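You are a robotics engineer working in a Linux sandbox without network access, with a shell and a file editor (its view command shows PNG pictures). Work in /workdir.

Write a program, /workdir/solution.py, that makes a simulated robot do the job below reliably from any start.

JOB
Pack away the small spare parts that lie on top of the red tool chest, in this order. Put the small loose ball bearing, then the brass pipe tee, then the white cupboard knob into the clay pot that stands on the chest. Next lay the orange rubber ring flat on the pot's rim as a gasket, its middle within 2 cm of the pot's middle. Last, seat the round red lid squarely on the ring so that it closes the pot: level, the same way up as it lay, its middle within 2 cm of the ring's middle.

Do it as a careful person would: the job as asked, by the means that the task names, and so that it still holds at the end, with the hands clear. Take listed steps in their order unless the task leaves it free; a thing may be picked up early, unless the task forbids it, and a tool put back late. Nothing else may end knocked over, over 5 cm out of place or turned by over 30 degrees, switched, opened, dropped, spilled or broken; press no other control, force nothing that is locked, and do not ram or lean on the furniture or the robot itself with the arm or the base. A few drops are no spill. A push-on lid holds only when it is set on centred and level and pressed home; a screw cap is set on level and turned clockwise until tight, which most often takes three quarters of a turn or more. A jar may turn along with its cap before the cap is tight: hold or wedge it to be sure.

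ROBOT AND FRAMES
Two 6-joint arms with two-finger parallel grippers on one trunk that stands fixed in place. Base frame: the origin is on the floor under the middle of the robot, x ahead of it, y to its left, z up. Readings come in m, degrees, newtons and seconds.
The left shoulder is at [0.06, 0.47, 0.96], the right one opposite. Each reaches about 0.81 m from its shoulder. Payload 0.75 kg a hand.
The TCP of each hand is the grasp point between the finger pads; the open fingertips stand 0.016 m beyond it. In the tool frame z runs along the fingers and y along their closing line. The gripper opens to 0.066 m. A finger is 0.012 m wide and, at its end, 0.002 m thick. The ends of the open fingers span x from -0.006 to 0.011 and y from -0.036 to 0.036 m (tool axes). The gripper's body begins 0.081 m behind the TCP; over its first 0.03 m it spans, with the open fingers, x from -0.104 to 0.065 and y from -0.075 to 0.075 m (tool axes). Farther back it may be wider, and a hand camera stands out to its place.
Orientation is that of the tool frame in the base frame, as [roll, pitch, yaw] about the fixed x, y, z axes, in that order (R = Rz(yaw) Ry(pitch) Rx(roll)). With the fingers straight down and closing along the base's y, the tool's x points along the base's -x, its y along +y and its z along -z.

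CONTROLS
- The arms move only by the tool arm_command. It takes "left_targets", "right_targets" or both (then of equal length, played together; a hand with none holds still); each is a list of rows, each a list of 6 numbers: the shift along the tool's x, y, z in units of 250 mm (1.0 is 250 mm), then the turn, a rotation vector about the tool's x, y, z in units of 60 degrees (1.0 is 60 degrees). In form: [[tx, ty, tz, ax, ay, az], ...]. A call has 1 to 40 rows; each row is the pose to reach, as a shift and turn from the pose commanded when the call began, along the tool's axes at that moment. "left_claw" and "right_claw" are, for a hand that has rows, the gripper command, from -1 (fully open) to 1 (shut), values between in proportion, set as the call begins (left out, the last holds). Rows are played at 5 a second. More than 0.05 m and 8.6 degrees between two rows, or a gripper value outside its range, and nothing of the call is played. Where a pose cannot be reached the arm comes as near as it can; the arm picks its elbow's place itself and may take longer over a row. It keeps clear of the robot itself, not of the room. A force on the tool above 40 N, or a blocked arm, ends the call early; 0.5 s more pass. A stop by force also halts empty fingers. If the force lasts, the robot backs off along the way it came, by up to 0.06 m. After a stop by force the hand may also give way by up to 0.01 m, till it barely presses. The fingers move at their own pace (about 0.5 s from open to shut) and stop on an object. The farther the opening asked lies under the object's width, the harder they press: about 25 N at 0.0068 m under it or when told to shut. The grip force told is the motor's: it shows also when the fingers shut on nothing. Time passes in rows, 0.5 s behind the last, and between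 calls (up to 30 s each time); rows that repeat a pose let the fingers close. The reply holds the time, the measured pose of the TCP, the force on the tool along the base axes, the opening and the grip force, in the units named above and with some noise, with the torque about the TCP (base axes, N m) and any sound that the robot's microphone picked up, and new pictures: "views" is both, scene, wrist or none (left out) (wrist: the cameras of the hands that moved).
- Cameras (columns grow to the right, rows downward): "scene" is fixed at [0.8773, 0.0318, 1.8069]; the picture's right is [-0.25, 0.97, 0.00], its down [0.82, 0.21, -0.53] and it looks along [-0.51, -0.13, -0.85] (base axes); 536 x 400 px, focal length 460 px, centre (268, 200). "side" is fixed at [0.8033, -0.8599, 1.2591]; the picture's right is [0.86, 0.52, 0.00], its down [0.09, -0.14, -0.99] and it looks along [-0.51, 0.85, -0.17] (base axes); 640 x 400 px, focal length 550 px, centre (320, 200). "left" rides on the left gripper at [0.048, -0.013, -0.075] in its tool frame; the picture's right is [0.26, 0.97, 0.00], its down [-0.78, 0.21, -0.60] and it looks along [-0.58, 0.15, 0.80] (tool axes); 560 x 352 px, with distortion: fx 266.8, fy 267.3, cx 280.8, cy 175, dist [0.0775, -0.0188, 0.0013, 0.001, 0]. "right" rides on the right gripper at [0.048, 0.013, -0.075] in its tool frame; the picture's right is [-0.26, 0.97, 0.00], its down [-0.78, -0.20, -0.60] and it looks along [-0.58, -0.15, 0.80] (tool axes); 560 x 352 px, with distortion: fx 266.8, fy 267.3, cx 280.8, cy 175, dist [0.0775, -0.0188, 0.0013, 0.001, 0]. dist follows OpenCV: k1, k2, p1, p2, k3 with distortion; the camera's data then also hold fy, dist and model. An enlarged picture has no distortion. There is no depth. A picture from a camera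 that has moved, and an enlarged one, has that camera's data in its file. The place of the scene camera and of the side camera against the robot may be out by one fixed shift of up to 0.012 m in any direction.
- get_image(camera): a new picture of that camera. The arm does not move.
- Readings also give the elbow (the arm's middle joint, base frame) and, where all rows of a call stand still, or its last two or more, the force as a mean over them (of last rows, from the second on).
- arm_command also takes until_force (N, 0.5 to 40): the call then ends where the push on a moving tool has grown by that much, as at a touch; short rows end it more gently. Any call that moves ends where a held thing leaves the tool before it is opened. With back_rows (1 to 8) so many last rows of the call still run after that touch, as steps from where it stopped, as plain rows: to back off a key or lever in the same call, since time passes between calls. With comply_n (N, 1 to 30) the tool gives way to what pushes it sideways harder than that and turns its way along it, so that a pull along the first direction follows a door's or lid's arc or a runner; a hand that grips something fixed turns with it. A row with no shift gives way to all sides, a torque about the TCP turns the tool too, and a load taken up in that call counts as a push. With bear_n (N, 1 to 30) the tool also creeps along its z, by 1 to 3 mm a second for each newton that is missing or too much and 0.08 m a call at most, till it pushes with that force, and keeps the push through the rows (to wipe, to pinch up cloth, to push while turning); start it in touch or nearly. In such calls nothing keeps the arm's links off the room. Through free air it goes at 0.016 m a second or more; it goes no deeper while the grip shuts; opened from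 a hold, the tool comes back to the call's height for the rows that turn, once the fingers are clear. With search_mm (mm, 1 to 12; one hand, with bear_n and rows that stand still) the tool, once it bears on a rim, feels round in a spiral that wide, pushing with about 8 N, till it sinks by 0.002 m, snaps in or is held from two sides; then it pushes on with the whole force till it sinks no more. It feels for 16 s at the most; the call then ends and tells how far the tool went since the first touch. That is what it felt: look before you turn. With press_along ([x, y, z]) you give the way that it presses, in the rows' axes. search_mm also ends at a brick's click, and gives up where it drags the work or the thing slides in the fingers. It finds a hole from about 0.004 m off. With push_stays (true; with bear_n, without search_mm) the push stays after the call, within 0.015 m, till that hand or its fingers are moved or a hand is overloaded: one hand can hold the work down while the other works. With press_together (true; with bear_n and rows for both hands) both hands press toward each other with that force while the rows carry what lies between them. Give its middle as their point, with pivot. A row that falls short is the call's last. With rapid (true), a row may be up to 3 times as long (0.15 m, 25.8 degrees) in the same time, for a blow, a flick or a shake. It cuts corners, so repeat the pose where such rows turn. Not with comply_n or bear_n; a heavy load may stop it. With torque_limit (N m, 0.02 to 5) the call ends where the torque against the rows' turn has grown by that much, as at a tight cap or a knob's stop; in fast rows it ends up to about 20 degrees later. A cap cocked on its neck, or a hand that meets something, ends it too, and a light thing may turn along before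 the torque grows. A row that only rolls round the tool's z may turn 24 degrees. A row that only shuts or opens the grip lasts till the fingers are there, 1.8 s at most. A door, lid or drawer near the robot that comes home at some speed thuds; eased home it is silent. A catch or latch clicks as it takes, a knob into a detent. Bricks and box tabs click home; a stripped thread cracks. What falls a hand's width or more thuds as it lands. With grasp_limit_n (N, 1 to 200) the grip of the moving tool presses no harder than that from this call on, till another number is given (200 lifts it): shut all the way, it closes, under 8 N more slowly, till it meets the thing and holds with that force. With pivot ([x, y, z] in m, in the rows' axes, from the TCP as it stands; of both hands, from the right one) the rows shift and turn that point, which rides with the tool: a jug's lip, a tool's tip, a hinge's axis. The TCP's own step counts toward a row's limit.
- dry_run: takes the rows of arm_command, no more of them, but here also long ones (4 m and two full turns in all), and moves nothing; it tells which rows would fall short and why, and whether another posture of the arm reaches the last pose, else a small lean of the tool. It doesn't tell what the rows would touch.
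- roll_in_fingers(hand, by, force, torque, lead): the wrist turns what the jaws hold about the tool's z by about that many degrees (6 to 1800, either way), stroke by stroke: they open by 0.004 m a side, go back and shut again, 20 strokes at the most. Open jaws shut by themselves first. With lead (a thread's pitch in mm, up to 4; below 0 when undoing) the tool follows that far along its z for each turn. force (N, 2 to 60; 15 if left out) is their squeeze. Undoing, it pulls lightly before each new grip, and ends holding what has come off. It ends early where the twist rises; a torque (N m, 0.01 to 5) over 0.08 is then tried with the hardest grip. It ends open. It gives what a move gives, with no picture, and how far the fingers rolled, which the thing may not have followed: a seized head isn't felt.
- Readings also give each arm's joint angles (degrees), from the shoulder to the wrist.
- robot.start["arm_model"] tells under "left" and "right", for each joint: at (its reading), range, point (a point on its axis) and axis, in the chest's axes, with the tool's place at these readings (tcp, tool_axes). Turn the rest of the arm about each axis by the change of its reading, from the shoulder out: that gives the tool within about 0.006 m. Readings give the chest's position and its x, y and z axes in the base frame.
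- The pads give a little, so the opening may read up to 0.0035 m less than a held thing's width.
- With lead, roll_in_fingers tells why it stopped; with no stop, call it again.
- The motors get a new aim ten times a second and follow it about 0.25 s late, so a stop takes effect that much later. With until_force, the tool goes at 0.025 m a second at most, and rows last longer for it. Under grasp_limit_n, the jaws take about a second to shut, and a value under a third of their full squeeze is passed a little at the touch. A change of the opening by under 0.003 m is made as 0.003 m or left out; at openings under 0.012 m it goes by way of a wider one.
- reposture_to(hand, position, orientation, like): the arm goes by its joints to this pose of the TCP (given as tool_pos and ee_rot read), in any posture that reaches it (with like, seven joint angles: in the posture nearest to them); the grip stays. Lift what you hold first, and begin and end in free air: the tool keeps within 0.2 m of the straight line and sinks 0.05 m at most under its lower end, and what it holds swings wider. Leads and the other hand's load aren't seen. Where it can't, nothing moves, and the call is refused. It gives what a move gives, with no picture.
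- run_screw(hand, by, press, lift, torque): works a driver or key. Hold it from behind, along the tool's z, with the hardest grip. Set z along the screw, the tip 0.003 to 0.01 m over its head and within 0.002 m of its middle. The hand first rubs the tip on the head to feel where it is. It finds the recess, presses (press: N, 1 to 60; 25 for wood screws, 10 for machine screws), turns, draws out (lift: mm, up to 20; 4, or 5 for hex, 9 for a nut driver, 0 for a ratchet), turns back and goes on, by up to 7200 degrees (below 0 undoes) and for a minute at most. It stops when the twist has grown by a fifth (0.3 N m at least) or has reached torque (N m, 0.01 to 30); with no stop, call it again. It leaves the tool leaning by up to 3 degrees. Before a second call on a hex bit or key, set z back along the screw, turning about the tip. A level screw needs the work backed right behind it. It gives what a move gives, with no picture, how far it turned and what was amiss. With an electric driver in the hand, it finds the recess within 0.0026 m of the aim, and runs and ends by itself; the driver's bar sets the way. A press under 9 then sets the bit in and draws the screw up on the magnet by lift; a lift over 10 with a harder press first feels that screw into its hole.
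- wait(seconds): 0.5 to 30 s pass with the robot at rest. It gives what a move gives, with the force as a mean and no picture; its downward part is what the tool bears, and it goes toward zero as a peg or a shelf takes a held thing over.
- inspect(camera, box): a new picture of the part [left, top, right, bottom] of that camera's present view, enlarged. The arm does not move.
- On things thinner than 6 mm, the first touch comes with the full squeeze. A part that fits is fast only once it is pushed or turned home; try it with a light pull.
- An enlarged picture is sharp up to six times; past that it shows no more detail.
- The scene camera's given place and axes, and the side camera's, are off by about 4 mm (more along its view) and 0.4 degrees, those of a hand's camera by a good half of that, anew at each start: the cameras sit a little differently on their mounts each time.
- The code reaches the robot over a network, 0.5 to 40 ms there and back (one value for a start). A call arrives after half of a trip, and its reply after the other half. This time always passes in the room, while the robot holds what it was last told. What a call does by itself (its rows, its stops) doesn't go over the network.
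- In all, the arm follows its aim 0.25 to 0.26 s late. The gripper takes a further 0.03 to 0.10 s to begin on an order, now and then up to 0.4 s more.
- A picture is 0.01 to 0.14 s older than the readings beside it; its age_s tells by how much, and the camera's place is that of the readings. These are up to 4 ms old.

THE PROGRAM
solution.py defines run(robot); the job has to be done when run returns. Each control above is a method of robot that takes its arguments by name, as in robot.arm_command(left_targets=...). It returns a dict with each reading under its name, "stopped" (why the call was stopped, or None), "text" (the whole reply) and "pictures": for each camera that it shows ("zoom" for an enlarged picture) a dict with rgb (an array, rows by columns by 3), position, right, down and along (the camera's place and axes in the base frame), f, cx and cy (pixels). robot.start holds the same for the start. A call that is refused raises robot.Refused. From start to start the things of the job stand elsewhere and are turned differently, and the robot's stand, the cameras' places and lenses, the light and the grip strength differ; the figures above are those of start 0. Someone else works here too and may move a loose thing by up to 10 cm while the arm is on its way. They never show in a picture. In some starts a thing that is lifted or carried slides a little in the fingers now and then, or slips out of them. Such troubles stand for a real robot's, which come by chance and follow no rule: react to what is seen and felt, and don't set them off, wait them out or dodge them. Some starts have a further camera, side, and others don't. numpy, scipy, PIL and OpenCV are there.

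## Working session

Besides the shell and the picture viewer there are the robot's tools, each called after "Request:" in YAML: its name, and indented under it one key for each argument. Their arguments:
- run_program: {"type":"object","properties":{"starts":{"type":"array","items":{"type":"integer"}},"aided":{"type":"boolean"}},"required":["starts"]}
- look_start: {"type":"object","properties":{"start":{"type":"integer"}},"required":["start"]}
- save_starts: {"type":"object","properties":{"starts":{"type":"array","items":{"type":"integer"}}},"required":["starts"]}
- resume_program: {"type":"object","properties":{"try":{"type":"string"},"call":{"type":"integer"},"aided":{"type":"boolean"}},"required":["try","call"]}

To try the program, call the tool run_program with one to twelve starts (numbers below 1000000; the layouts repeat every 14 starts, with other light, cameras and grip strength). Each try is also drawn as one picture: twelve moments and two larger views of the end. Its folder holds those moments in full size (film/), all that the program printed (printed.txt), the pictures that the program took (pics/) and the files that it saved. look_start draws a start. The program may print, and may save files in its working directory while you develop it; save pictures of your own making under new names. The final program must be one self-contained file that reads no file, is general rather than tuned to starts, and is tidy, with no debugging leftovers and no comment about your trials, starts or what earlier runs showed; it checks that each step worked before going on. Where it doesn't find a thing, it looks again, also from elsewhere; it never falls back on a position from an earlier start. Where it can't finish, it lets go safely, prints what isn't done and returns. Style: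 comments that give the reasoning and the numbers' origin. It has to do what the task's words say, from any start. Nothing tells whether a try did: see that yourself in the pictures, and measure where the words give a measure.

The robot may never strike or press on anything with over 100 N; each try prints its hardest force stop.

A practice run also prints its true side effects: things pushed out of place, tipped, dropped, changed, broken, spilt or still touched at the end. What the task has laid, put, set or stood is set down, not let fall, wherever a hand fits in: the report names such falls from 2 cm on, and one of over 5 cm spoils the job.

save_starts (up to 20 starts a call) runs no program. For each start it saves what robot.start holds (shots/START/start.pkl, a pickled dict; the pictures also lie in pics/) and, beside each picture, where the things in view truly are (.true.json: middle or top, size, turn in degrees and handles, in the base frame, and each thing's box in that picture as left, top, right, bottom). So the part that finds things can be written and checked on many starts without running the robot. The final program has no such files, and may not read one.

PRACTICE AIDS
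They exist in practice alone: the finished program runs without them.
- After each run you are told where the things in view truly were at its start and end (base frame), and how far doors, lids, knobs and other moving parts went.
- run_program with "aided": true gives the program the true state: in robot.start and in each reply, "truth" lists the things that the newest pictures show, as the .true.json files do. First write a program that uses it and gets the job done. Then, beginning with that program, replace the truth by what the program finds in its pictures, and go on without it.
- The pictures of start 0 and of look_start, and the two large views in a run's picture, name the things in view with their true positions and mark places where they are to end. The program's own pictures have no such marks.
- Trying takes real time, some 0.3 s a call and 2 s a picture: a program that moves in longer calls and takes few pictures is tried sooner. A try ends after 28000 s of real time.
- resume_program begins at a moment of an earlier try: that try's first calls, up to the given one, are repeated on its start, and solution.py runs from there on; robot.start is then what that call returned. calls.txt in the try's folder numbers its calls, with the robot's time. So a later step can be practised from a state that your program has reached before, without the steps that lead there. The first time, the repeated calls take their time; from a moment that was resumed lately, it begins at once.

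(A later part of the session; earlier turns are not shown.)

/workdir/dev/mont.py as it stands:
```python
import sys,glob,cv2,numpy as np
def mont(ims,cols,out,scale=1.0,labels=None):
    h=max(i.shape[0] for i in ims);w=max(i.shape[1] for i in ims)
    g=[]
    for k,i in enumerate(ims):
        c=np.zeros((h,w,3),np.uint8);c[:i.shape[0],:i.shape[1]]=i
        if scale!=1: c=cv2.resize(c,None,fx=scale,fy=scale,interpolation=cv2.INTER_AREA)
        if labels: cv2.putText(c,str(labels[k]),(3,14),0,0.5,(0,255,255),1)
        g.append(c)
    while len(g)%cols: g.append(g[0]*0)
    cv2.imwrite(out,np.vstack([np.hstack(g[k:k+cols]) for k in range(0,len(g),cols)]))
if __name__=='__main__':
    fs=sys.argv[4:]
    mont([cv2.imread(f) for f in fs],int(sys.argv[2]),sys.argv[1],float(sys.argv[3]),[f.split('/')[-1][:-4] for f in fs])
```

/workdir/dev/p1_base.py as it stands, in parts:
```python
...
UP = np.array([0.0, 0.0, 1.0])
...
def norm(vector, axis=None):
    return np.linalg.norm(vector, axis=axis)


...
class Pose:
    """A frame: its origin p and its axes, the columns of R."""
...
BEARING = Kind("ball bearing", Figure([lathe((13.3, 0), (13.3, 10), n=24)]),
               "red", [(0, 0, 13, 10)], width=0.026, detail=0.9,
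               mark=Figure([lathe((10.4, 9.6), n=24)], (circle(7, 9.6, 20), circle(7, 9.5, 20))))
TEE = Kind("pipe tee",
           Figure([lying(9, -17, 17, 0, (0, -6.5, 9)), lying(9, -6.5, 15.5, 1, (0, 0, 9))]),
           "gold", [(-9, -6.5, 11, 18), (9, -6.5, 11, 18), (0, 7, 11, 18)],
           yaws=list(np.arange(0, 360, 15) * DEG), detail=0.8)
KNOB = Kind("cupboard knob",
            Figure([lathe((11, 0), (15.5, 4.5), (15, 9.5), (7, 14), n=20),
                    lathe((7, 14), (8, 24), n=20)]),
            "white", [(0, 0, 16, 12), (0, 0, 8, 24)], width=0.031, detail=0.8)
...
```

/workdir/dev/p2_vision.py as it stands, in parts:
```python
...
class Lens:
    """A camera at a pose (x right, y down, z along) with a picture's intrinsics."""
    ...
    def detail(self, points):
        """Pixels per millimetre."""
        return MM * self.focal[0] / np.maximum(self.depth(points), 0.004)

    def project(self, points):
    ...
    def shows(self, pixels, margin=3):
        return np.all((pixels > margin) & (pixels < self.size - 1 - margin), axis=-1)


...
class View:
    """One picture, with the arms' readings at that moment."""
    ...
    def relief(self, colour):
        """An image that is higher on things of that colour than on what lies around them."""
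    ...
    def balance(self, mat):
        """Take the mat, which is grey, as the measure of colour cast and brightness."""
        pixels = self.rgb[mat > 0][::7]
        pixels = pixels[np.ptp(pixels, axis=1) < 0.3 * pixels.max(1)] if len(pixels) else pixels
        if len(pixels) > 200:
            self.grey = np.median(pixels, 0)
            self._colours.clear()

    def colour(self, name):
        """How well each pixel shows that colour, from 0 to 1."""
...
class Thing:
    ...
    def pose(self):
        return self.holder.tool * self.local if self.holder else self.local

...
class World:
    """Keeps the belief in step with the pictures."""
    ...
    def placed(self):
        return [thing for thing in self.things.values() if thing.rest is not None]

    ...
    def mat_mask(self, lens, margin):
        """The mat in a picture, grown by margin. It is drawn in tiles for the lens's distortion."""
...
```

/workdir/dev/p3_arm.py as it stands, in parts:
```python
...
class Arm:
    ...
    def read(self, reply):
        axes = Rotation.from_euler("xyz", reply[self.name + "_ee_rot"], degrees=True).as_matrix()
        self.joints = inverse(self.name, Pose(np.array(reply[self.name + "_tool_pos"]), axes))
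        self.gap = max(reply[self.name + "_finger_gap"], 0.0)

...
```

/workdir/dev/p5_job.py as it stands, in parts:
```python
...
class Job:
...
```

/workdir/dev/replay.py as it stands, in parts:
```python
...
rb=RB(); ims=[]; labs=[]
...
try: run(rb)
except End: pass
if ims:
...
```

View /tmp/a.png

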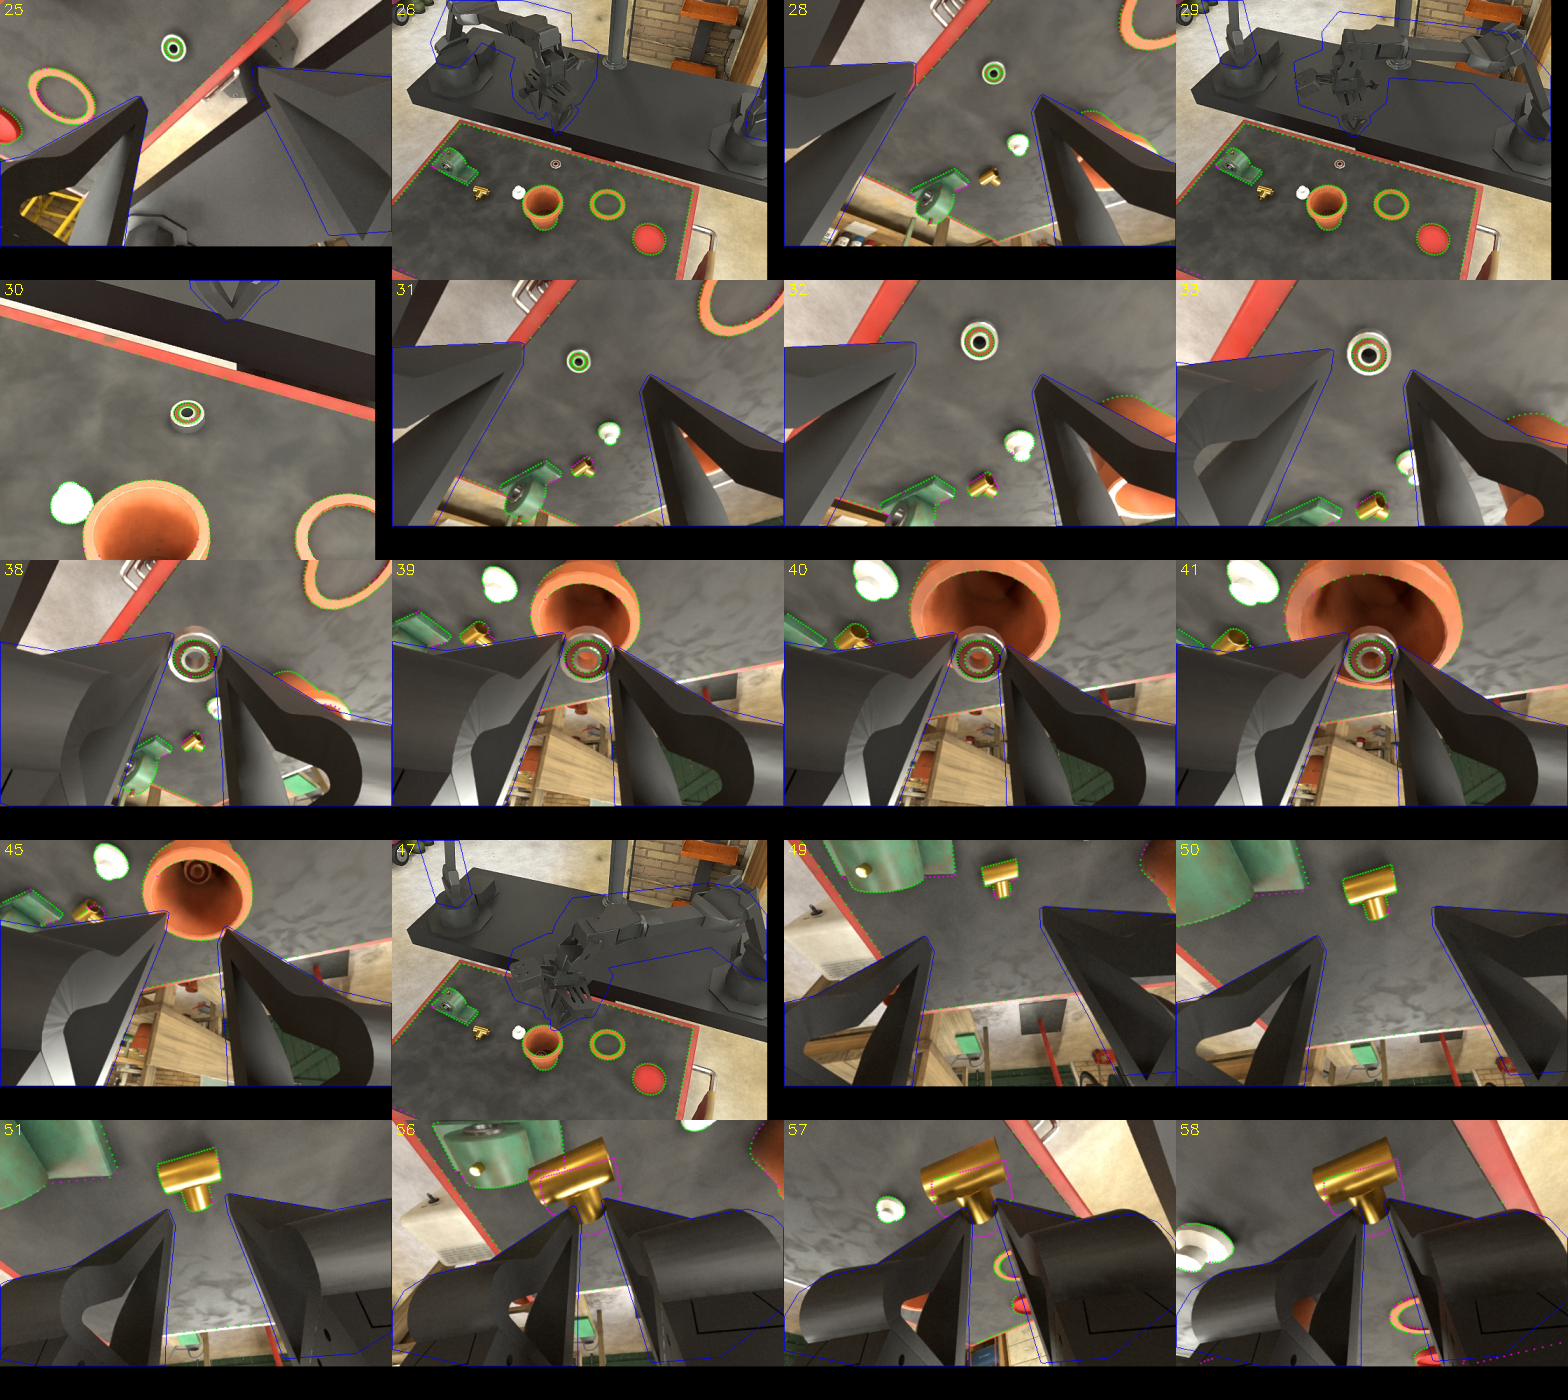

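```bash
cd /workdir; python3 - <<'E'
import pickle,numpy as np
L=pickle.load(open('runs/008_start2/log.pkl','rb'))
last=None
for i,(n,k,r) in enumerate(L):
    if isinstance(r,dict):
        for t in r.get('truth',[]):
            if t['name']=='pipe tee':
                s=str({a:b for a,b in t.items() if a not in('box','name')})
                if s!=last: print(i,s)
                last=s
E
```

```text
0 {'centre': [0.491, -0.123, 0.907], 'size': [0.034, 0.031, 0.018], 'yaw': -86.0, 'tilt': 0, 'foot_top_z': [0.898, 0.916]}
52 {'centre': [0.492, -0.124, 0.907], 'size': [0.034, 0.031, 0.018], 'yaw': -87.0, 'tilt': 0, 'foot_top_z': [0.898, 0.916]}
53 {'centre': [0.491, -0.124, 0.907], 'size': [0.034, 0.031, 0.018], 'yaw': -86.0, 'tilt': 0, 'foot_top_z': [0.898, 0.916]}
54 {'centre': [0.484, -0.126, 0.907], 'size': [0.034, 0.031, 0.018], 'yaw': -80.0, 'tilt': 1, 'foot_top_z': [0.898, 0.917]}
55 {'centre': [0.484, -0.127, 0.918], 'size': [0.034, 0.031, 0.018], 'yaw': -80.0, 'tilt': 1, 'foot_top_z': [0.909, 0.928]}
56 {'centre': [0.453, -0.145, 1.023], 'size': [0.034, 0.031, 0.018], 'yaw': -80.0, 'tilt': 1, 'foot_top_z': [1.014, 1.033]}
57 {'centre': [0.324, -0.028, 1.026], 'size': [0.034, 0.031, 0.018], 'yaw': -23.0, 'tilt': 1, 'foot_top_z': [1.017, 1.036]}
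58 {'centre': [0.346, 0.001, 0.922], 'size': [0.034, 0.031, 0.018], 'yaw': -23.0, 'tilt': 1, 'foot_top_z': [0.912, 0.931]}
59 {'centre': [0.345, 0.0, 0.913], 'size': [0.034, 0.031, 0.018], 'yaw': -23.0, 'tilt': 1, 'foot_top_z': [0.904, 0.923]}
60 {'centre': [0.346, 0.004, 0.92], 'size': [0.034, 0.031, 0.018], 'yaw': -23.0, 'tilt': 1, 'foot_top_z': [0.911, 0.93]}
61 {'centre': [0.345, 0.002, 0.916], 'size': [0.034, 0.031, 0.018], 'yaw': -23.0, 'tilt': 1, 'foot_top_z': [0.906, 0.925]}
62 {'centre': [0.344, 0.0, 0.907], 'size': [0.034, 0.031, 0.018], 'yaw': -24.0, 'tilt': 1, 'foot_top_z': [0.898, 0.917]}
63 {'centre': [0.344, 0.0, 0.907], 'size': [0.034, 0.031, 0.018], 'yaw': -24.0, 'tilt': 0, 'foot_top_z': [0.898, 0.916]}
73 {'centre': [0.347, -0.001, 0.911], 'size': [0.034, 0.031, 0.018], 'yaw': -25.0, 'tilt': 17, 'foot_top_z': [0.898, 0.925]}
74 {'centre': [0.345, -0.002, 0.908], 'size': [0.034, 0.031, 0.018], 'yaw': -24.0, 'tilt': 2, 'foot_top_z': [0.898, 0.918]}
75 {'centre': [0.345, -0.002, 0.92], 'size': [0.034, 0.031, 0.018], 'yaw': -24.0, 'tilt': 2, 'foot_top_z': [0.91, 0.93]}
76 {'centre': [0.354, -0.005, 0.907], 'size': [0.034, 0.031, 0.018], 'yaw': -78.0, 'tilt': 180, 'foot_top_z': [0.898, 0.916]}
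92 {'centre': [0.354, -0.005, 0.907], 'size': [0.034, 0.031, 0.018], 'yaw': -79.0, 'tilt': 179, 'foot_top_z': [0.898, 0.916]}
93 {'centre': [0.354, -0.005, 0.907], 'size': [0.034, 0.031, 0.018], 'yaw': -78.0, 'tilt': 180, 'foot_top_z': [0.898, 0.916]}
105 {'centre': [0.354, -0.004, 0.907], 'size': [0.034, 0.031, 0.018], 'yaw': -79.0, 'tilt': 180, 'foot_top_z': [0.898, 0.916]}
107 {'centre': [0.353, -0.003, 0.907], 'size': [0.034, 0.031, 0.018], 'yaw': -79.0, 'tilt': 180, 'foot_top_z': [0.898, 0.916]}
117 {'centre': [0.354, -0.003, 0.907], 'size': [0.034, 0.031, 0.018], 'yaw': -79.0, 'tilt': 180, 'foot_top_z': [0.898, 0.916]}
```

```bash
cd /workdir; cat runs/008_start8/printed.txt; python3 dev/replay.py '008_start8' 105 170 2>&1| cut -c1-220 | grep -v "miss (" | head -120
```

```text
pipe tee: the pipe tee is not seen where it was
pipe tee: the pipe tee is not seen where it was
pipe tee: the pipe tee is not seen where it was
red lid: it is not in the fingers
tion.py", line 1585, in <lambda>
    if (self.lay_down(thing, lambda: self.seat_of(thing), self.pot)
                                     ~~~~~~~~~~~~^^^^^^^
  File "solution.py", line 1373, in seat_of
    return np.append(self.things[RING].pose.p[:2], TOP + POT_HEIGHT + RING_HEIGHT)
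                     ^^^^^^^^^^^^^^^^^^^^^^
  File "solution.py", line 546, in pose
    return self.holder.tool * self.local if self.holder else self.local
                                                             ^^^^^^^^^^
  File "solution.py", line 542, in local
    return self.rest.nudged(self.belief.mean[self.block])
           ^^^^^^^^^^^^^^^^
AttributeError: 'NoneType' object has no attribute 'nudged'

calls 148 real 397 cpu 28
pipe tee: the pipe tee is not seen where it was
pipe tee: the pipe tee is not seen where it was
pipe tee: the pipe tee is not seen where it was
105 right 9 rows tip (305.6 -12.8 120.4) tilt 24 gap 7.3 F [-1.5, -2.0, -10.6] pot(-188.5 22.7) 
  105 view right ring+0.89 pot+0.65 ring@(-158.5 1.1 117.4)t0 true(-160.0 -1.0 120.0)t0
106 right 9 rows tip (459.9 -25.7 122.3) tilt 25 gap 7.3 F [-20.3, -21.2, -11.6] pot(-34.1 9.7) 
  106 view right ring+0.87 pot+0.92 lid+1.00 ring@(-7.1 -14.2 118.6)t0 true(-7.0 -15.0 121.0)t0
  107 view scene ring+0.89 pot+0.98 ring@(-7.6 -14.4 118.7)t0 true(-7.0 -15.0 121.0)t0
108 right 4 rows tip (468.3 -9.4 90.0) tilt 25 gap 7.3 F [-16.1, -17.8, -6.0] pot(-26.7 25.6) 
  108 view right ring+0.92 pot+1.00 lid+1.00 ring@(1.3 2.2 87.1)t0 true(1.0 2.0 89.0)t0
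  109 view scene ring+0.86 pot+0.95 ring@(1.1 2.2 87.5)t0 true(1.0 2.0 89.0)t0
110 right 4 rows tip (466.9 -10.8 80.9) tilt 25 gap 7.3 F [22.3, 25.6, 6.3] pot(-28.2 24.3) 
111 right 4 rows tip (467.8 -12.2 74.4) tilt 25 gap 7.3 F [20.3, 23.7, 6.1] pot(-27.3 22.9) 
  111 view right ring+0.98 pot+0.92 lid+1.00 ring@(1.0 -0.7 71.7)t0 true(1.0 -1.0 74.0)t0
  112 view scene ring+0.85 pot+0.95 ring@(0.5 -0.9 72.3)t0 true(1.0 -1.0 74.0)t0
113 right 4 rows tip (468.7 -13.1 74.8) tilt 25 gap 18.4 F [10.4, 11.3, 0.1] pot(-26.2 22.0) 
114 right 4 rows tip (468.6 -15.3 84.3) tilt 24 gap 18.4 F [-19.1, -20.1, -8.3] pot(-26.4 19.8) 
115 right 5 rows tip (461.1 -30.6 120.1) tilt 24 gap 18.4 F [-2.7, -2.1, -10.2] pot(-33.9 4.5) 
116 right 4 rows tip (461.7 -30.8 121.4) tilt 24 gap 66.0 F [5.1, 8.1, -2.9] pot(-33.3 4.2) 
  116 view right ring+0.91 pot?0.94 lid+1.00 ring@(0.5 -0.9 71.9)t0 true(1.0 -1.0 73.0)t0
  117 view scene ring+0.92 pot+0.98 ring@(0.4 -1.0 71.9)t0 true(1.0 -1.0 73.0)t0
  118 view scene ring+0.89 pot+0.88 blk+0.85 lid+1.00 ring@(-0.5 -1.2 71.9)t0 true(1.0 -1.0 73.0)t0
119 right 33 rows tip (243.8 -611.6 190.8) tilt 13 gap 66.0 F [6.9, -3.9, 2.1] blk(-145.9 -398.7) 
120 left 24 rows tip (372.9 186.8 119.0) tilt 1 gap 65.8 F [-5.0, 5.9, -1.4] lid(-21.8 -28.5) 
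  120 view left ring+0.92 lid+1.00 pot+0.93 ring@(-0.7 -1.3 71.9)t0 true(1.0 -1.0 73.0)t0
121 left 6 rows tip (371.8 191.4 52.9) tilt 1 gap 65.8 F [1.8, -1.9, 6.8] lid(-23.1 -25.7) 
  121 view left lid+0.99 pot+0.78 ring@(-0.8 -1.1 71.9)t0 true(1.0 -1.0 73.0)t0
122 left 6 rows tip (374.2 191.7 31.2) tilt 0 gap 17.3 F [1.9, -2.1, 6.4] lid(-20.7 -25.7) 
  122 view left lid+0.98 ring@(-0.8 -1.0 71.9)t0 true(1.0 -1.0 73.0)t0
123 left 5 rows tip (374.1 192.2 13.9) tilt 0 gap 17.3 F [1.9, -2.7, 6.3] lid(-20.8 -25.4) 
124 left 4 rows tip (373.3 192.7 3.2) tilt 0 gap 17.3 F [2.8, -2.1, 6.7] lid(-21.6 -24.9) 
125 left 4 rows tip (373.0 193.0 1.5) tilt 0 gap 0.0 F [8.0, -6.2, 10.9] lid(-21.9 -24.6) 
126 left 4 rows tip (372.0 195.6 14.4) tilt 1 gap 0.0 F [-1.5, -0.1, -8.6] pot(-123.7 230.3) 
127 left 8 rows tip (374.0 196.3 120.0) tilt 1 gap 0.0 F [-0.2, 1.2, -10.9] pot(-121.7 230.9) 
  127 view left lid+1.00 ring@(-0.8 -1.0 71.9)t0 true(1.0 -1.0 73.0)t0 lid@(-101.1 254.7 113.9)t3 true(-102.0 255.0 119.0)t1
128 left 9 rows tip (318.4 35.6 118.8) tilt 4 gap 0.0 F [-15.0, 24.3, -11.9] ring(-176.5 71.3) 
  128 view left lid-0.00 ring@(-0.8 -1.0 71.9)t0 true(1.0 -1.0 73.0)t0 lid@(-147.8 86.1 115.0)t1 true(-129.0 139.0 5.0)t0
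red lid: it is not in the fingers
  129 view scene ring+0.92 pot?0.80 blk+0.85 ring@(-1.5 -1.2 72.0)t0 true(1.0 -1.0 73.0)t0
  129 view scene ring+0.90 pot?0.80 blk+0.85 lid+1.00 ring@(-1.5 -1.2 72.0)t0 true(1.0 -1.0 73.0)t0
130 left 31 rows tip (242.0 612.8 184.5) tilt 15 gap 0.0 F [10.6, 8.2, 6.2] lid(-123.5 509.0) 
131 right 36 rows tip (366.0 39.9 112.1) tilt 27 gap 66.0 F [-5.8, -10.5, -1.7] lid(0.6 -63.9) 
  131 view right ring+0.89 lid+0.98 pot+0.78 ring@(-1.1 -2.0 72.0)t0 true(1.0 -1.0 73.0)t0
132 right 6 rows tip (385.8 67.1 43.9) tilt 27 gap 66.0 F [-12.6, -20.6, -2.4] lid(19.0 -37.9) 
  132 view right lid+0.98 ring@(-1.1 -2.0 72.0)t0 true(1.0 -1.0 73.0)t0
133 right 6 rows tip (389.8 84.4 27.8) tilt 28 gap 17.2 F [-12.9, -24.8, -3.4] lid(23.1 -21.0) 
  133 view right lid+1.00 ring@(-1.1 -2.0 72.0)t0 true(1.0 -1.0 73.0)t0
134 right 5 rows tip (397.7 86.3 14.1) tilt 28 gap 17.2 F [-15.1, -24.5, -2.1] lid(30.9 -19.1) 
135 right 3 rows tip (394.0 88.1 17.4) tilt 28 gap 17.2 F [-11.8, -23.2, -6.0] lid(27.3 -17.2) 
136 right 3 rows tip (395.7 88.5 14.5) tilt 28 gap 17.2 F [14.6, 25.7, 2.5] lid(29.0 -16.8) 
137 right 4 rows tip (397.8 91.3 4.6) tilt 28 gap 17.2 F [-13.3, -24.1, -0.9] lid(31.1 -14.0) 
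138 right 4 rows tip (397.9 92.0 4.8) tilt 28 gap 1.9 F [-12.4, -23.3, 0.2] lid(31.1 -13.4) 
139 right 4 rows tip (395.2 91.4 11.0) tilt 28 gap 1.9 F [-2.6, -4.7, -8.8] pot(-99.8 125.1) 
140 right 9 rows tip (366.1 41.6 120.4) tilt 28 gap 1.9 F [13.1, 22.3, 4.9] pot(-129.0 75.3) 
  140 view right ring+0.96 lid+0.95 pot?0.80 ring@(-1.1 -2.0 72.0)t0 true(1.0 -1.0 73.0)t0 lid@(-157.7 90.6 116.1)t0 true(-158.0 91.0 122.0)t2
141 right 9 rows tip (507.7 -68.7 125.8) tilt 29 gap 1.9 F [-19.2, -17.6, -9.2] ring(13.7 -32.9) 
  141 view right ring?0.08 lid+0.97 ring@(-1.1 -2.0 72.0)t0 true(1.0 -1.0 73.0)t0 lid@(-10.5 -11.1 121.0)t1 true(-10.0 -10.0 126.0)t2
  142 view scene ring?0.33 lid+1.00 pot+0.86 ring@(-1.0 -1.4 72.0)t0 true(1.0 -1.0 73.0)t0 lid@(-10.0 -10.0 120.6)t1 true(-10.0 -10.0 126.0)t2
143 right 4 rows tip (518.7 -58.7 93.5) tilt 28 gap 1.9 F [-18.1, -18.2, -7.9] ring(24.7 -22.8) 
  143 view right ring?0.13 lid+1.00 pot?0.38 ring@(-1.0 -1.4 72.0)t0 true(1.0 -1.0 73.0)t0 lid@(0.8 -0.3 89.1)t1 true(1.0 0.0 95.0)t2
  144 view scene ring?0.11 lid+1.00 pot+0.92 ring@(-1.0 -1.4 72.0)t0 true(1.0 -1.0 73.0)t0 lid@(0.5 -0.3 89.3)t1 true(1.0 0.0 95.0)t2
145 right 4 rows tip (515.8 -59.1 83.8) tilt 28 gap 1.9 F [22.8, 20.3, 5.3] ring(21.9 -23.2) 
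146 right 3 rows tip (516.0 -59.5 86.1) tilt 28 gap 1.9 F [8.1, 9.4, -2.2] ring(22.1 -23.7) 
147 right 4 rows tip (519.5 -60.1 79.9) tilt 29 gap 1.9 F [13.8, 12.4, 15.9] ring(25.6 -24.2) 
  147 view right ring-0.12 lid+1.00 pot?0.11 ring@(-1.0 -1.4 72.0)t0 true(1.0 -1.0 74.0)t1 lid@(1.7 -1.8 76.4)t2 true(-1.0 -2.0 82.0)t3
Traceback (most recent call last):
  File "/workdir/dev/replay.py", line 75, in <module>
    try: run(rb)
         ~~~^^^^
  File "sol", line 1613, in run
  File "sol", line 1600, in work
  File "sol", line 1585, in advance
  File "sol", line 1544, in lay_down
  File "sol", line 1529, in check
  File "sol", line 1585, in <lambda>
  File "sol", line 1373, in seat_of
  File "sol", line 546, in pose
  File "sol", line 542, in local
AttributeError: 'NoneType' object has no attribute 'nudged'
```

```bash
cd /workdir; python3 dev/replay.py '008_start8' 127 147 -q >/dev/null 2>&1; python3 - <<'E'
import pickle,numpy as np
L=pickle.load(open('runs/008_start8/log.pkl','rb'))
print(L[128][2]['text']); print(L[128][2].keys())
L=pickle.load(open('runs/008_start2/log.pkl','rb'))
print(L[76][2]['text'])
E
sed -i 's/^except End: pass/except End: pass\nexcept Exception: traceback.print_exc(limit=-3)/' dev/replay.py; python3 dev/replay.py '008_start8' 127 147 -q >/dev/null 2>&1
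```

```text
time_s: 234.9
left_tool_pos: [0.3176, 0.0346, 1.0362]
left_ee_rot: [-178.8, -2.2, 116.4]
left_wrist_force: [-15.0, 24.3, -11.9]
left_mean force: [-14.55, 24.1, -11.72]
left_moment: [-0.3, -0.16, 0.09]
left_finger_gap: 0.0
left_gripper_force: 15.7
left_joint angles: [59.0, 35.1, 0.0, 42.6, 1.1, 104.7, -4.4]
left_elbow: [0.1741, 0.281, 1.1711]
right_tool_pos: [0.2457, -0.6211, 1.1026]
right_ee_rot: [-177.2, -13.1, 137.9]
right_wrist_force: [3.0, -1.3, -1.3]
right_mean force: [3.23, -1.44, -0.07]
right_moment: [-0.01, -0.07, 0.0]
right_finger_gap: 0.066
right_gripper_force: 0.1
right_joint angles: [-37.6, -13.6, 0.0, 97.6, -1.9, 109.3, 3.7]
right_elbow: [0.0502, -0.4618, 1.266]
left joints allow a turn about the tool's z of: [170.0, -180.0]
chest position: [-0.0001, 0.0, 0.96]
chest axes: [[1.0, 0.0, 0.0], [0.0, 1.0, 0.0], [0.0, 0.0, 1.0]]
heard: thud
dict_keys(['stopped', 'text', 'time_s', 'left_tool_pos', 'left_ee_rot', 'left_wrist_force', 'left_mean force', 'left_moment', 'left_finger_gap', 'left_gripper_force', 'left_joint angles', 'left_elbow', 'right_tool_pos', 'right_ee_rot', 'right_wrist_force', 'right_mean force', 'right_moment', 'right_finger_gap', 'right_gripper_force', 'right_joint angles', 'right_elbow', "left joints allow a turn about the tool's z of", 'chest position', 'chest axes', 'heard', 'truth', 'pictures'])
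time_s: 179.1
left_tool_pos: [0.3352, 0.0333, 1.0239]
left_ee_rot: [178.4, -3.6, 64.9]
left_wrist_force: [-1.9, 2.6, -0.7]
left_moment: [0.13, -0.1, 0.04]
left_finger_gap: 0.0
left_gripper_force: 22.7
left_joint angles: [59.3, 35.6, 0.0, 44.0, -4.0, 101.0, -56.6]
left_elbow: [0.1741, 0.2781, 1.1689]
right_tool_pos: [0.2498, -0.6204, 1.0998]
right_ee_rot: [178.4, -14.5, 138.7]
right_wrist_force: [-0.8, 1.4, -0.3]
right_moment: [-0.01, 0.05, -0.06]
right_finger_gap: 0.0658
right_gripper_force: 0.0
right_joint angles: [-40.0, -12.5, 0.0, 97.3, 2.0, 109.7, 1.9]
right_elbow: [0.055, -0.4661, 1.2659]
left joints allow a turn about the tool's z of: [110.0, -230.0]
chest position: [0.0, 0.0001, 0.9601]
chest axes: [[1.0, 0.0, 0.0], [0.0, 1.0, 0.0], [0.0, 0.0, 1.0]]
stopped in row 6 (left hand): the held thing left the tool; the commanded pose is now the measured one
```

View /tmp/a.png

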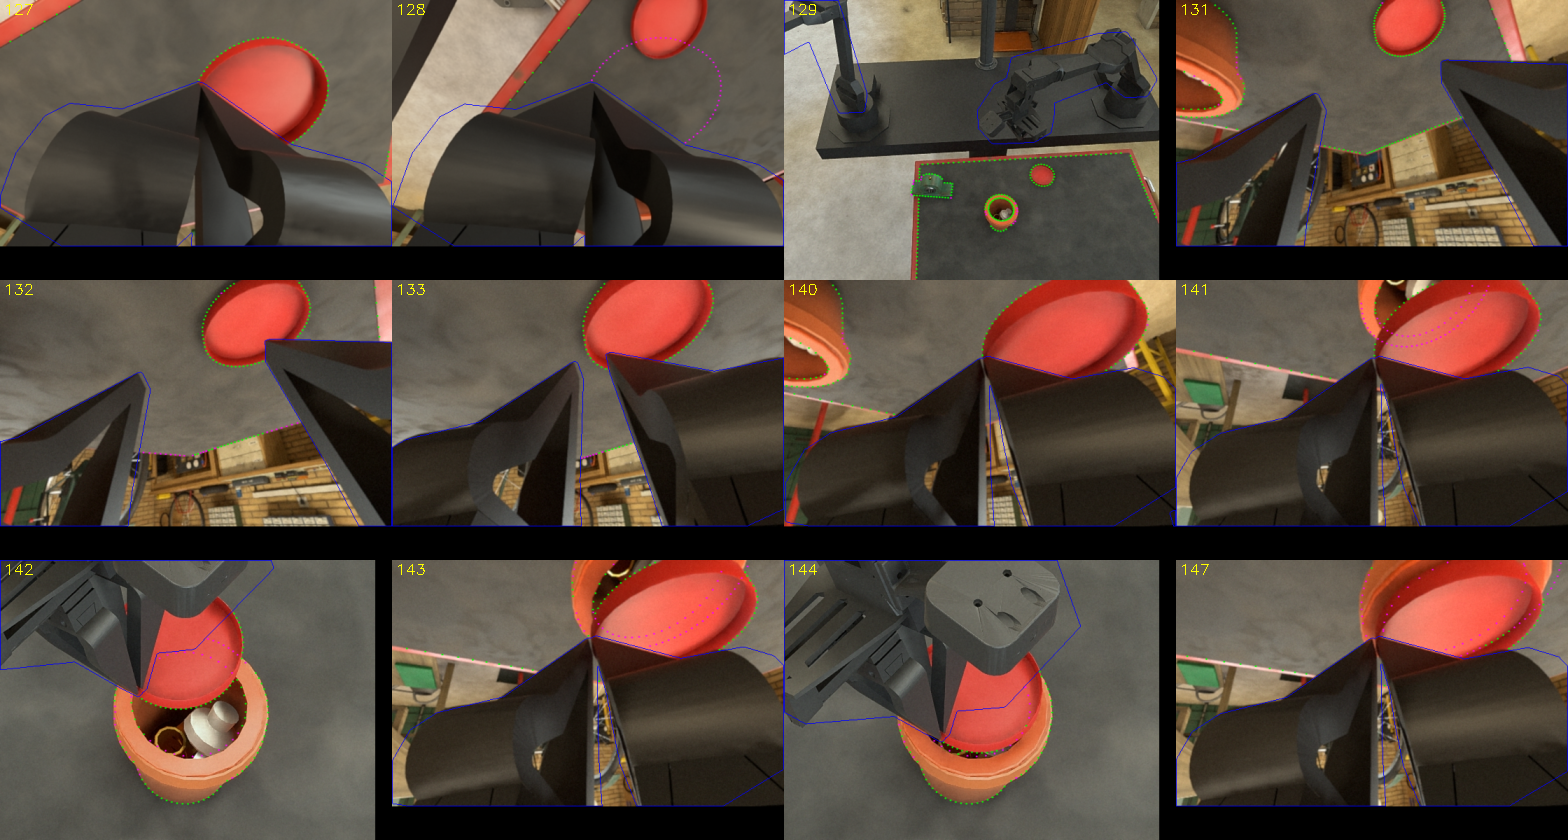

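```bash
cd /workdir; ls runs/008_start8; head -5 runs/008_start8/calls.txt; tail -5 runs/008_start8/calls.txt; python3 - <<'E'
import pickle,glob
for f in sorted(glob.glob('runs/00[678]*/log.pkl')):
    L=pickle.load(open(f,'rb'))
    print(f,[(i,r['heard']) for i,(n,k,r) in enumerate(L) if isinstance(r,dict) and r.get('heard')], [(i,r['stopped'][:60]) for i,(n,k,r) in enumerate(L) if isinstance(r,dict) and r.get('stopped')])
E
```

```text
calls.txt
film
film.png
log.pkl
pics
printed.txt
solution.py
1 5.8 s arm_command
2 8.8 s arm_command
3 8.9 s get_image
4 9.0 s get_image
5 10.9 s inspect
143 269.2 s arm_command
144 269.7 s inspect
145 271.1 s arm_command
146 272.2 s arm_command
147 273.6 s arm_command
runs/006_start0/log.pkl [] [(33, 'stopped in row 5 (left hand): the force on the tool passed i'), (59, 'stopped in row 3 (left hand): the held thing left the tool; ')]
runs/007_start0/log.pkl [] []
runs/007_start7/log.pkl [] []
runs/008_start1/log.pkl [] []
runs/008_start2/log.pkl [] [(76, 'stopped in row 6 (left hand): the held thing left the tool; ')]
runs/008_start3/log.pkl [] []
runs/008_start6/log.pkl [] []
runs/008_start7/log.pkl [] []
runs/008_start8/log.pkl [(128, 'thud')] []
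```

```bash
cd /workdir; cat runs/008_start1/printed.txt; python3 dev/replay.py '008_start1' 28 75 2>&1| cut -c1-200 | grep -v "miss (" | head -120; python3 - <<'E'
import pickle,numpy as np
L=pickle.load(open('runs/008_start1/log.pkl','rb'))
last={}
for i,(n,k,r) in enumerate(L):
    if isinstance(r,dict):
        for t in r.get('truth',[]):
            if t['name'] in('cupboard knob','clay pot'):
                s=str(t['centre'])
                if s!=last.get(t['name']): print(i,t['name'],s)
                last[t['name']]=s
E
```

```text
ball bearing: the ball bearing is not seen where it was
pipe tee: the pipe tee is not seen where it was
pipe tee: the pipe tee is not seen where it was
pipe tee: the pipe tee is not seen where it was
pipe tee: the pipe tee is not seen where it was
pipe tee: the pipe tee is not seen where it was
pipe tee: the pipe tee is not seen where it was
pipe tee: the pipe tee is not seen where it was
Not done: the pipe tee could not be put in its place
calls 76 real 201 cpu 21
ball bearing: the ball bearing is not seen where it was
28 left 6 rows tip (526.9 42.2 69.7) tilt 24 gap 25.5 F [-15.1, 14.2, -2.8] pot(0.8 -1.6) 
  28 view left brg+1.00 pot+0.92 tee+0.81 blk?0.88 brg@(2.3 -0.9 68.6)t15 true(-1.0 1.0 75.0)t12
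29 left 6 rows tip (532.3 35.3 51.4) tilt 24 gap 25.5 F [-17.9, 15.4, -3.8] pot(6.2 -8.5) 
30 left 4 rows tip (532.6 35.4 51.4) tilt 24 gap 30.4 F [-20.2, 18.5, -5.5] pot(6.5 -8.4) 
31 left 6 rows tip (526.0 42.2 60.0) tilt 23 gap 30.4 F [24.1, -23.0, 2.3] pot(-0.2 -1.6) 
32 left 6 rows tip (508.0 62.4 118.3) tilt 23 gap 30.4 F [12.3, -11.2, -1.6] pot(-18.2 18.6) 
  32 view left pot+0.97 tee+0.62 ring+0.85 blk+1.00 
  34 view scene ring+1.00 lid+0.86 pot+0.97 blk+0.76 
35 left 33 rows tip (240.9 613.1 185.8) tilt 14 gap 30.4 F [11.1, 7.7, 4.6] lid(-133.8 452.9) 
36 right 31 rows tip (495.3 -75.9 123.1) tilt 24 gap 66.1 F [-3.9, -5.4, 0.6] tee(-39.0 -28.5) 
  36 view right tee+0.47 blk?0.00 pot+0.68 ring?0.22 
37 right 7 rows tip (516.5 -55.5 51.2) tilt 24 gap 66.1 F [-16.4, -16.7, -3.8] tee(-19.3 -12.3) 
  37 view right tee+0.90 pot+0.81 
38 right 6 rows tip (528.8 -48.4 31.7) tilt 24 gap 47.1 F [-18.9, -19.3, -3.9] tee(-8.2 -6.3) 
  38 view right tee+0.90 pot?0.35 
39 right 5 rows tip (532.7 -42.9 16.0) tilt 24 gap 47.1 F [-19.7, -19.0, -4.3] tee(-4.8 -1.4) 
40 right 4 rows tip (537.6 -42.8 4.0) tilt 24 gap 47.1 F [-16.2, -15.2, -0.5] tee(0.1 -1.3) 
41 right 4 rows tip (537.9 -42.5 4.1) tilt 24 gap 30.0 F [-18.7, -17.5, 0.4] tee(0.5 -1.1) 
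42 right 4 rows tip (537.1 -45.8 11.1) tilt 23 gap 30.0 F [-2.8, -1.2, -7.9] pot(5.2 -93.8) 
43 right 9 rows tip (501.2 -73.7 119.8) tilt 23 gap 30.0 F [8.3, 6.7, -3.4] pot(-30.7 -121.8) 
  43 view right tee+0.72 blk?0.00 pot+0.67 tee@(-27.3 -118.0 113.9)t2 true(-29.0 -123.0 125.0)t1
44 right 8 rows tip (372.0 -23.3 123.1) tilt 26 gap 30.0 F [12.7, 16.1, 3.1] knob(9.9 -30.4) 
  44 view right tee+0.86 knob+1.00 pot?0.48 lid+1.00 ring+0.98 tee@(-155.9 -67.4 118.5)t4 true(-158.0 -72.0 131.0)t2
45 right 9 rows tip (395.6 21.0 26.8) tilt 26 gap 30.0 F [-8.5, -14.9, 3.2] knob(32.7 10.6) 
  45 view right tee+0.67 knob+0.85 ring+0.98 tee@(-132.3 -24.5 21.2)t3 true(-135.0 -28.0 34.0)t1
46 right 5 rows tip (394.8 20.4 5.9) tilt 25 gap 30.0 F [0.3, 0.9, 3.8] knob(31.1 9.1) 
47 right 3 rows tip (393.5 17.8 6.7) tilt 24 gap 30.0 F [5.9, 9.1, -5.8] knob(29.8 6.5) 
48 right 3 rows tip (396.4 18.9 10.1) tilt 25 gap 30.0 F [4.9, 8.2, -4.6] knob(32.7 7.6) 
49 right 4 rows tip (397.0 21.6 6.5) tilt 26 gap 30.0 F [1.7, 3.4, 6.4] knob(33.3 10.3) 
  49 view right tee+0.84 knob+0.94 ring+0.98 tee@(-130.7 -24.0 1.8)t13 true(-133.0 -27.0 15.0)t17
50 right 4 rows tip (396.3 21.6 4.4) tilt 26 gap 39.9 F [-7.5, -9.0, 0.2] knob(41.0 17.2) 
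51 right 4 rows tip (395.8 21.8 17.7) tilt 26 gap 39.9 F [-0.1, 0.6, -8.4] tee(-1.4 -2.8) 
52 right 8 rows tip (372.8 -23.2 123.0) tilt 26 gap 39.9 F [1.1, 1.0, -8.2] knob(17.6 -27.7) 
53 right 4 rows tip (372.8 -23.4 124.8) tilt 26 gap 66.1 F [-0.7, 0.4, -8.4] knob(17.6 -27.8) 
  53 view right tee?0.27 pot+0.74 lid+0.96 ring+1.00 
  54 view scene ring+1.00 lid+0.82 pot+1.00 blk+0.75 
55 right 33 rows tip (243.1 -616.3 186.2) tilt 15 gap 66.1 F [10.1, -7.2, 4.3] blk(-287.1 -398.0) 
56 left 31 rows tip (374.9 47.3 124.2) tilt 5 gap 66.1 F [-14.9, 21.0, -9.7] tee(-22.3 22.7) 
  56 view left knob+1.00 tee?0.14 lid+0.97 pot+0.90 ring?0.62 blk?0.75 
pipe tee: the pipe tee is not seen where it was
  57 view scene ring+1.00 lid+0.86 pot+1.00 blk+0.71 
  58 view scene lid+0.71 pot+0.95 knob+0.91 
  58 view scene lid+0.71 pot+0.90 tee+0.95 knob+1.00 
59 left 4 rows tip (371.6 49.1 115.6) tilt 4 gap 66.1 F [10.7, -15.7, 2.9] tee(-23.8 30.7) 
  59 view left knob+1.00 tee?0.77 lid+1.00 pot+0.87 ring?0.38 blk+0.73 
pipe tee: the pipe tee is not seen where it was
  60 view scene ring+1.00 lid+0.86 pot+1.00 blk+0.61 
  61 view scene lid+0.69 pot+0.97 knob+0.89 
  61 view scene lid+0.69 pot+0.94 tee+0.88 knob+1.00 
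62 left 4 rows tip (373.6 49.1 123.6) tilt 4 gap 66.1 F [-16.9, 21.4, -11.1] tee(-22.0 30.9) 
  62 view left knob+1.00 tee?0.67 lid+1.00 pot+0.90 ring?0.78 blk+0.71 
pipe tee: the pipe tee is not seen where it was
  63 view scene ring+1.00 lid+0.86 pot+1.00 blk+0.76 
  64 view scene lid+0.69 pot+0.97 knob+0.91 
  64 view scene lid+0.69 pot+0.95 tee+0.86 knob+1.00 
65 left 4 rows tip (373.6 50.1 116.2) tilt 4 gap 66.1 F [19.4, -26.3, 9.1] tee(-22.0 32.0) 
  65 view left knob+1.00 tee?0.79 lid+1.00 pot+0.89 blk+0.68 
pipe tee: the pipe tee is not seen where it was
  66 view scene ring+1.00 lid+0.86 pot+1.00 blk+0.59 
  67 view scene lid+0.69 pot+0.96 knob+0.88 
  67 view scene lid+0.69 pot+0.95 tee+0.89 knob+1.00 
68 left 4 rows tip (372.7 50.6 117.2) tilt 4 gap 66.1 F [16.8, -21.6, 7.1] tee(-22.9 32.6) 
  68 view left knob+1.00 tee?0.84 lid+1.00 pot+0.90 blk+0.68 
pipe tee: the pipe tee is not seen where it was
  69 view scene ring+1.00 lid+0.86 pot+1.00 blk+0.59 
  70 view scene lid+0.69 pot+0.97 knob+0.88 
  70 view scene lid+0.69 pot+0.96 tee+0.88 knob+1.00 
71 left 4 rows tip (372.8 51.5 123.5) tilt 4 gap 66.1 F [13.1, -16.3, 3.0] tee(-22.9 33.4) 
  71 view left knob+1.00 tee?0.79 lid+1.00 pot+0.89 ring?0.62 blk+0.68 
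pipe tee: the pipe tee is not seen where it was
  72 view scene ring+1.00 lid+0.86 pot+1.00 blk+0.67 
  73 view scene lid+0.69 pot+0.99 knob+0.91 
  73 view scene lid+0.69 pot+0.95 tee+0.86 knob+1.00 
74 left 4 rows tip (371.9 50.3 121.1) tilt 4 gap 66.1 F [2.6, -3.4, 6.8] tee(-23.8 32.1) 
  74 view left knob+1.00 tee?0.77 lid+1.00 pot+0.88 ring?0.75 blk+0.73 
pipe tee: the pipe tee is not seen where it was
Not done: the pipe tee could not be put in its place
75 left 31 rows tip (240.9 611.4 185.8) tilt 15 gap 66.1 F [11.3, 7.5, 5.7] lid(-136.4 448.1) 
0 clay pot [0.535, 0.045, 0.934]
0 cupboard knob [0.369, 0.006, 0.91]
45 cupboard knob [0.37, 0.007, 0.911]
46 cupboard knob [0.363, 0.002, 0.91]
47 cupboard knob [0.362, 0.001, 0.91]
```

```bash
cd /workdir; sed 's/^try: run(rb)/exec(open("\/tmp\/hook.py").read())\ntry: run(rb)/' dev/replay.py > /tmp/replay_h.py; cat > /tmp/hook.py <<'E'
_fs=Job.free_spots
def fs(s,thing):
    r=_fs(s,thing); print(rb.i,'placed',[(t.kind.name,t.pose.p.round(3)[:2]) for t in s.world.placed()]); print([tuple(p[:2].round(3)) for p in r[:8]]); return r
Job.free_spots=fs
E
python3 /tmp/replay_h.py '008_start1' 35 44 -q 2>&1 | sed 's/np.float64//g'| cut -c1-400
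```

```text
ball bearing: the ball bearing is not seen where it was
34 placed [('rubber ring', array([0.618, 0.2  ])), ('clay pot', array([0.526, 0.044])), ('bearing block', array([ 0.528, -0.221])), ('red lid', array([0.375, 0.16 ])), ('pipe tee', array([ 0.534, -0.047])), ('cupboard knob', array([0.361, 0.006]))]
[((0.396), (0.022)), ((0.396), (-0.003)), ((0.396), (0.047)), ((0.421), (0.022)), ((0.421), (0.047)), ((0.396), (0.072)), ((0.396), (-0.028)), ((0.421), (0.072))]
43 placed [('rubber ring', array([0.619, 0.201])), ('clay pot', array([0.529, 0.046])), ('bearing block', array([ 0.529, -0.22 ])), ('red lid', array([0.376, 0.161])), ('pipe tee', array([ 0.502, -0.072])), ('cupboard knob', array([0.362, 0.007]))]
[((0.396), (0.022)), ((0.396), (-0.003)), ((0.396), (0.047)), ((0.421), (0.022)), ((0.421), (0.047)), ((0.396), (0.072)), ((0.396), (-0.028)), ((0.421), (0.072))]
```

```bash
cd /workdir; cat dev/cases.py; cat dev/testdet.py; cat dev/sub.py; ls /tmp/*.pkl; ls shots | wc -l
```

```text
"""cases.py out.pkl RUN...: the tracked views of these tries, as plain data"""
import sys,io,contextlib,pickle,glob
out=[]; dest=sys.argv[1]
for run in [d.split('/')[-1] for p in sys.argv[2:] for d in sorted(glob.glob('runs/'+p))]:
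    sys.argv=['r',run,'-q','-dump']; g={}
    with contextlib.redirect_stdout(io.StringIO()):
        try: exec(open('dev/replay.py').read(),g)
        except Exception as e: pass
    for D,i,(w,v),T in g['CASES']:
        lens=w.lens(v)
        out.append(dict(run=run,i=i,src=v.source.name,pic=v.picture,cam=(lens.pose.p,lens.pose.R),hid=w.robot_mask(v,lens,w.belief.mean),truth=T,mat=(w.mat.p,w.mat.R),
            things={g['SHORT'][k]:(t.pose.p,t.pose.R,t.holder is not None) for k,t in w.things.items() if t.rest is not None}))
pickle.dump(out,open(dest,'wb')); print(len(out))
import sys,json,pickle,time,glob
sys.path.insert(0,'dev')
src=''.join(open(f'dev/{p}.py').read() for p in('p1_base','p2_vision','p3_arm')); exec(compile(src,'main','exec'))
from mont import mont
NAMES={'clay pot':POT,'bearing block':BLOCK,'rubber jar ring':RING,'spare jar lid':LID,'cupboard knob':KNOB,'pipe tee':TEE,'ball bearing':BEARING}
class RB: pass
def overlay(w,v):
    im=v.picture['rgb'][...,::-1].copy(); x=w.belief.mean; lens=w.lens(v); hid=w.robot_mask(v,lens,x)
    cv2.drawContours(im,cv2.findContours(hid,0,1)[0],-1,(255,0,0),1)
    for m in w.matches(v,x,w.placed()+w.edges,hid,3):
        for u,d,f,s in zip(m.pixels,m.offsets,m.found,m.sigma): cv2.circle(im,tuple(np.int32(u*16)),10,(0,255,0) if f and abs(d)<.8*s else (255,0,255),-1,cv2.LINE_AA,4)
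    return im
if __name__=='__main__':
  ims=[]
  for st in map(int,sys.argv[1:]):
    rb=RB(); rb.start=pickle.load(open(f'shots/{st}/start.pkl','rb')); T={}
    for f in glob.glob(f'shots/{st}/pics/*.true.json'): T.update({t['name']:t for t in json.load(open(f))['things']})
    w=World(); w.arms=[Arm(n,rb,w) for n in SHOULDERS]; cam=FixedCamera('scene',w.belief)
    t0=time.time(); v=View(rb.start['pictures']['scene'],cam,w.arms); ok=w.find_mat(v); w.track(v); out=[]
    for n,k in NAMES.items():
        th=w.things[k]; c=w.candidates(v,th); f=w.find(v,th)
        e=lambda p:round(1000*norm(p[:2]-T[n]['centre'][:2])) if n in T else -1
        out.append(f"{n[-4:]}:"+(f"{c[0][0]:.2f}/{c[1][0] if len(c)>1 else 0:.2f} e{e(c[0][1])}" if c else '-')+(' ' if f else '!'))
        if f and len(k.yaws)>1 and n in T: out[-1]+=f"y{(np.degrees(np.arctan2(th.pose.R[1,0],th.pose.R[0,0]))-T[n]['yaw']+180)%360-180:.0f}"
    print(st,ok,' '.join(out),round(time.time()-t0,1)); ims.append(overlay(w,v))
  mont(ims[:6],3,'/tmp/a.png')
def sub(p,*pairs):
    p='/workdir/dev/'+p; s=open(p).read()
    for a,b in zip(pairs[::2],pairs[1::2]):
        assert s.count(a)==1,(p,a,s.count(a)); s=s.replace(a,b)
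    open(p,'w').write(s)
/tmp/cases.pkl
/tmp/poses.pkl
20
```

```bash
cd /workdir; cat > dev/testtee.py <<'E'
import sys,pickle
sys.path.insert(0,'dev')
src=''.join(open(f'dev/{p}.py').read() for p in('p1_base','p2_vision','p3_arm')); exec(compile(src,'main','exec'))
from mont import mont
C=pickle.load(open(sys.argv[1],'rb')); key,name,kind={'tee':('tee','pipe tee',TEE),'brg':('brg','ball bearing',BEARING),'knob':('knob','cupboard knob',KNOB)}[sys.argv[2]]
ims=[];labs=[];last=None
for c in C:
    T={t['name']:t for t in c['truth'] or []}
    if name not in T or T[name]['centre'][2]>.915 or 'clay pot' in T and norm(np.array(T[name]['centre'][:2])-T['clay pot']['centre'][:2])<.03: continue
    lens=Lens(Pose(*c['cam']),c['pic']); p=np.array(T[name]['centre'])
    if key in c['things']: p=c['things'][key][0]+.008*UP
    d=lens.detail(p); u=lens.project(p); h=int(30*d)
    if d<kind.detail or not lens.shows(u,h) or c['hid'][int(u[1]),int(u[0])]: continue
    tag=(c['run'],c['src'],round(d*2))
    if tag==last or tag in labs: continue
    last=tag
    v=View(c['pic'],None,[]); w=World(); w.mat=Pose(*c['mat']); v.balance(w.mat_mask(lens,-.02)&~c['hid'])
    x,y=np.int32(u); cut=lambda a:cv2.resize(a[y-h:y+h,x-h:x+h],(110,110),interpolation=cv2.INTER_CUBIC)
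    g=lambda a:np.uint8(np.clip(cut(a),0,255))[...,None].repeat(3,2)
    ims.append(np.hstack([cut(c['pic']['rgb'][...,::-1]),g(v.colour(kind.colour)*255),g(v.relief(kind.colour))])); labs.append(tag)
print(len(ims)); mont(ims[:40],4,'/tmp/a.png',1,[f'{a[-2:]}{b[0]}{c/2}' for a,b,c in labs])
E
python3 dev/testtee.py /tmp/cases.pkl tee
```

```text
32
```

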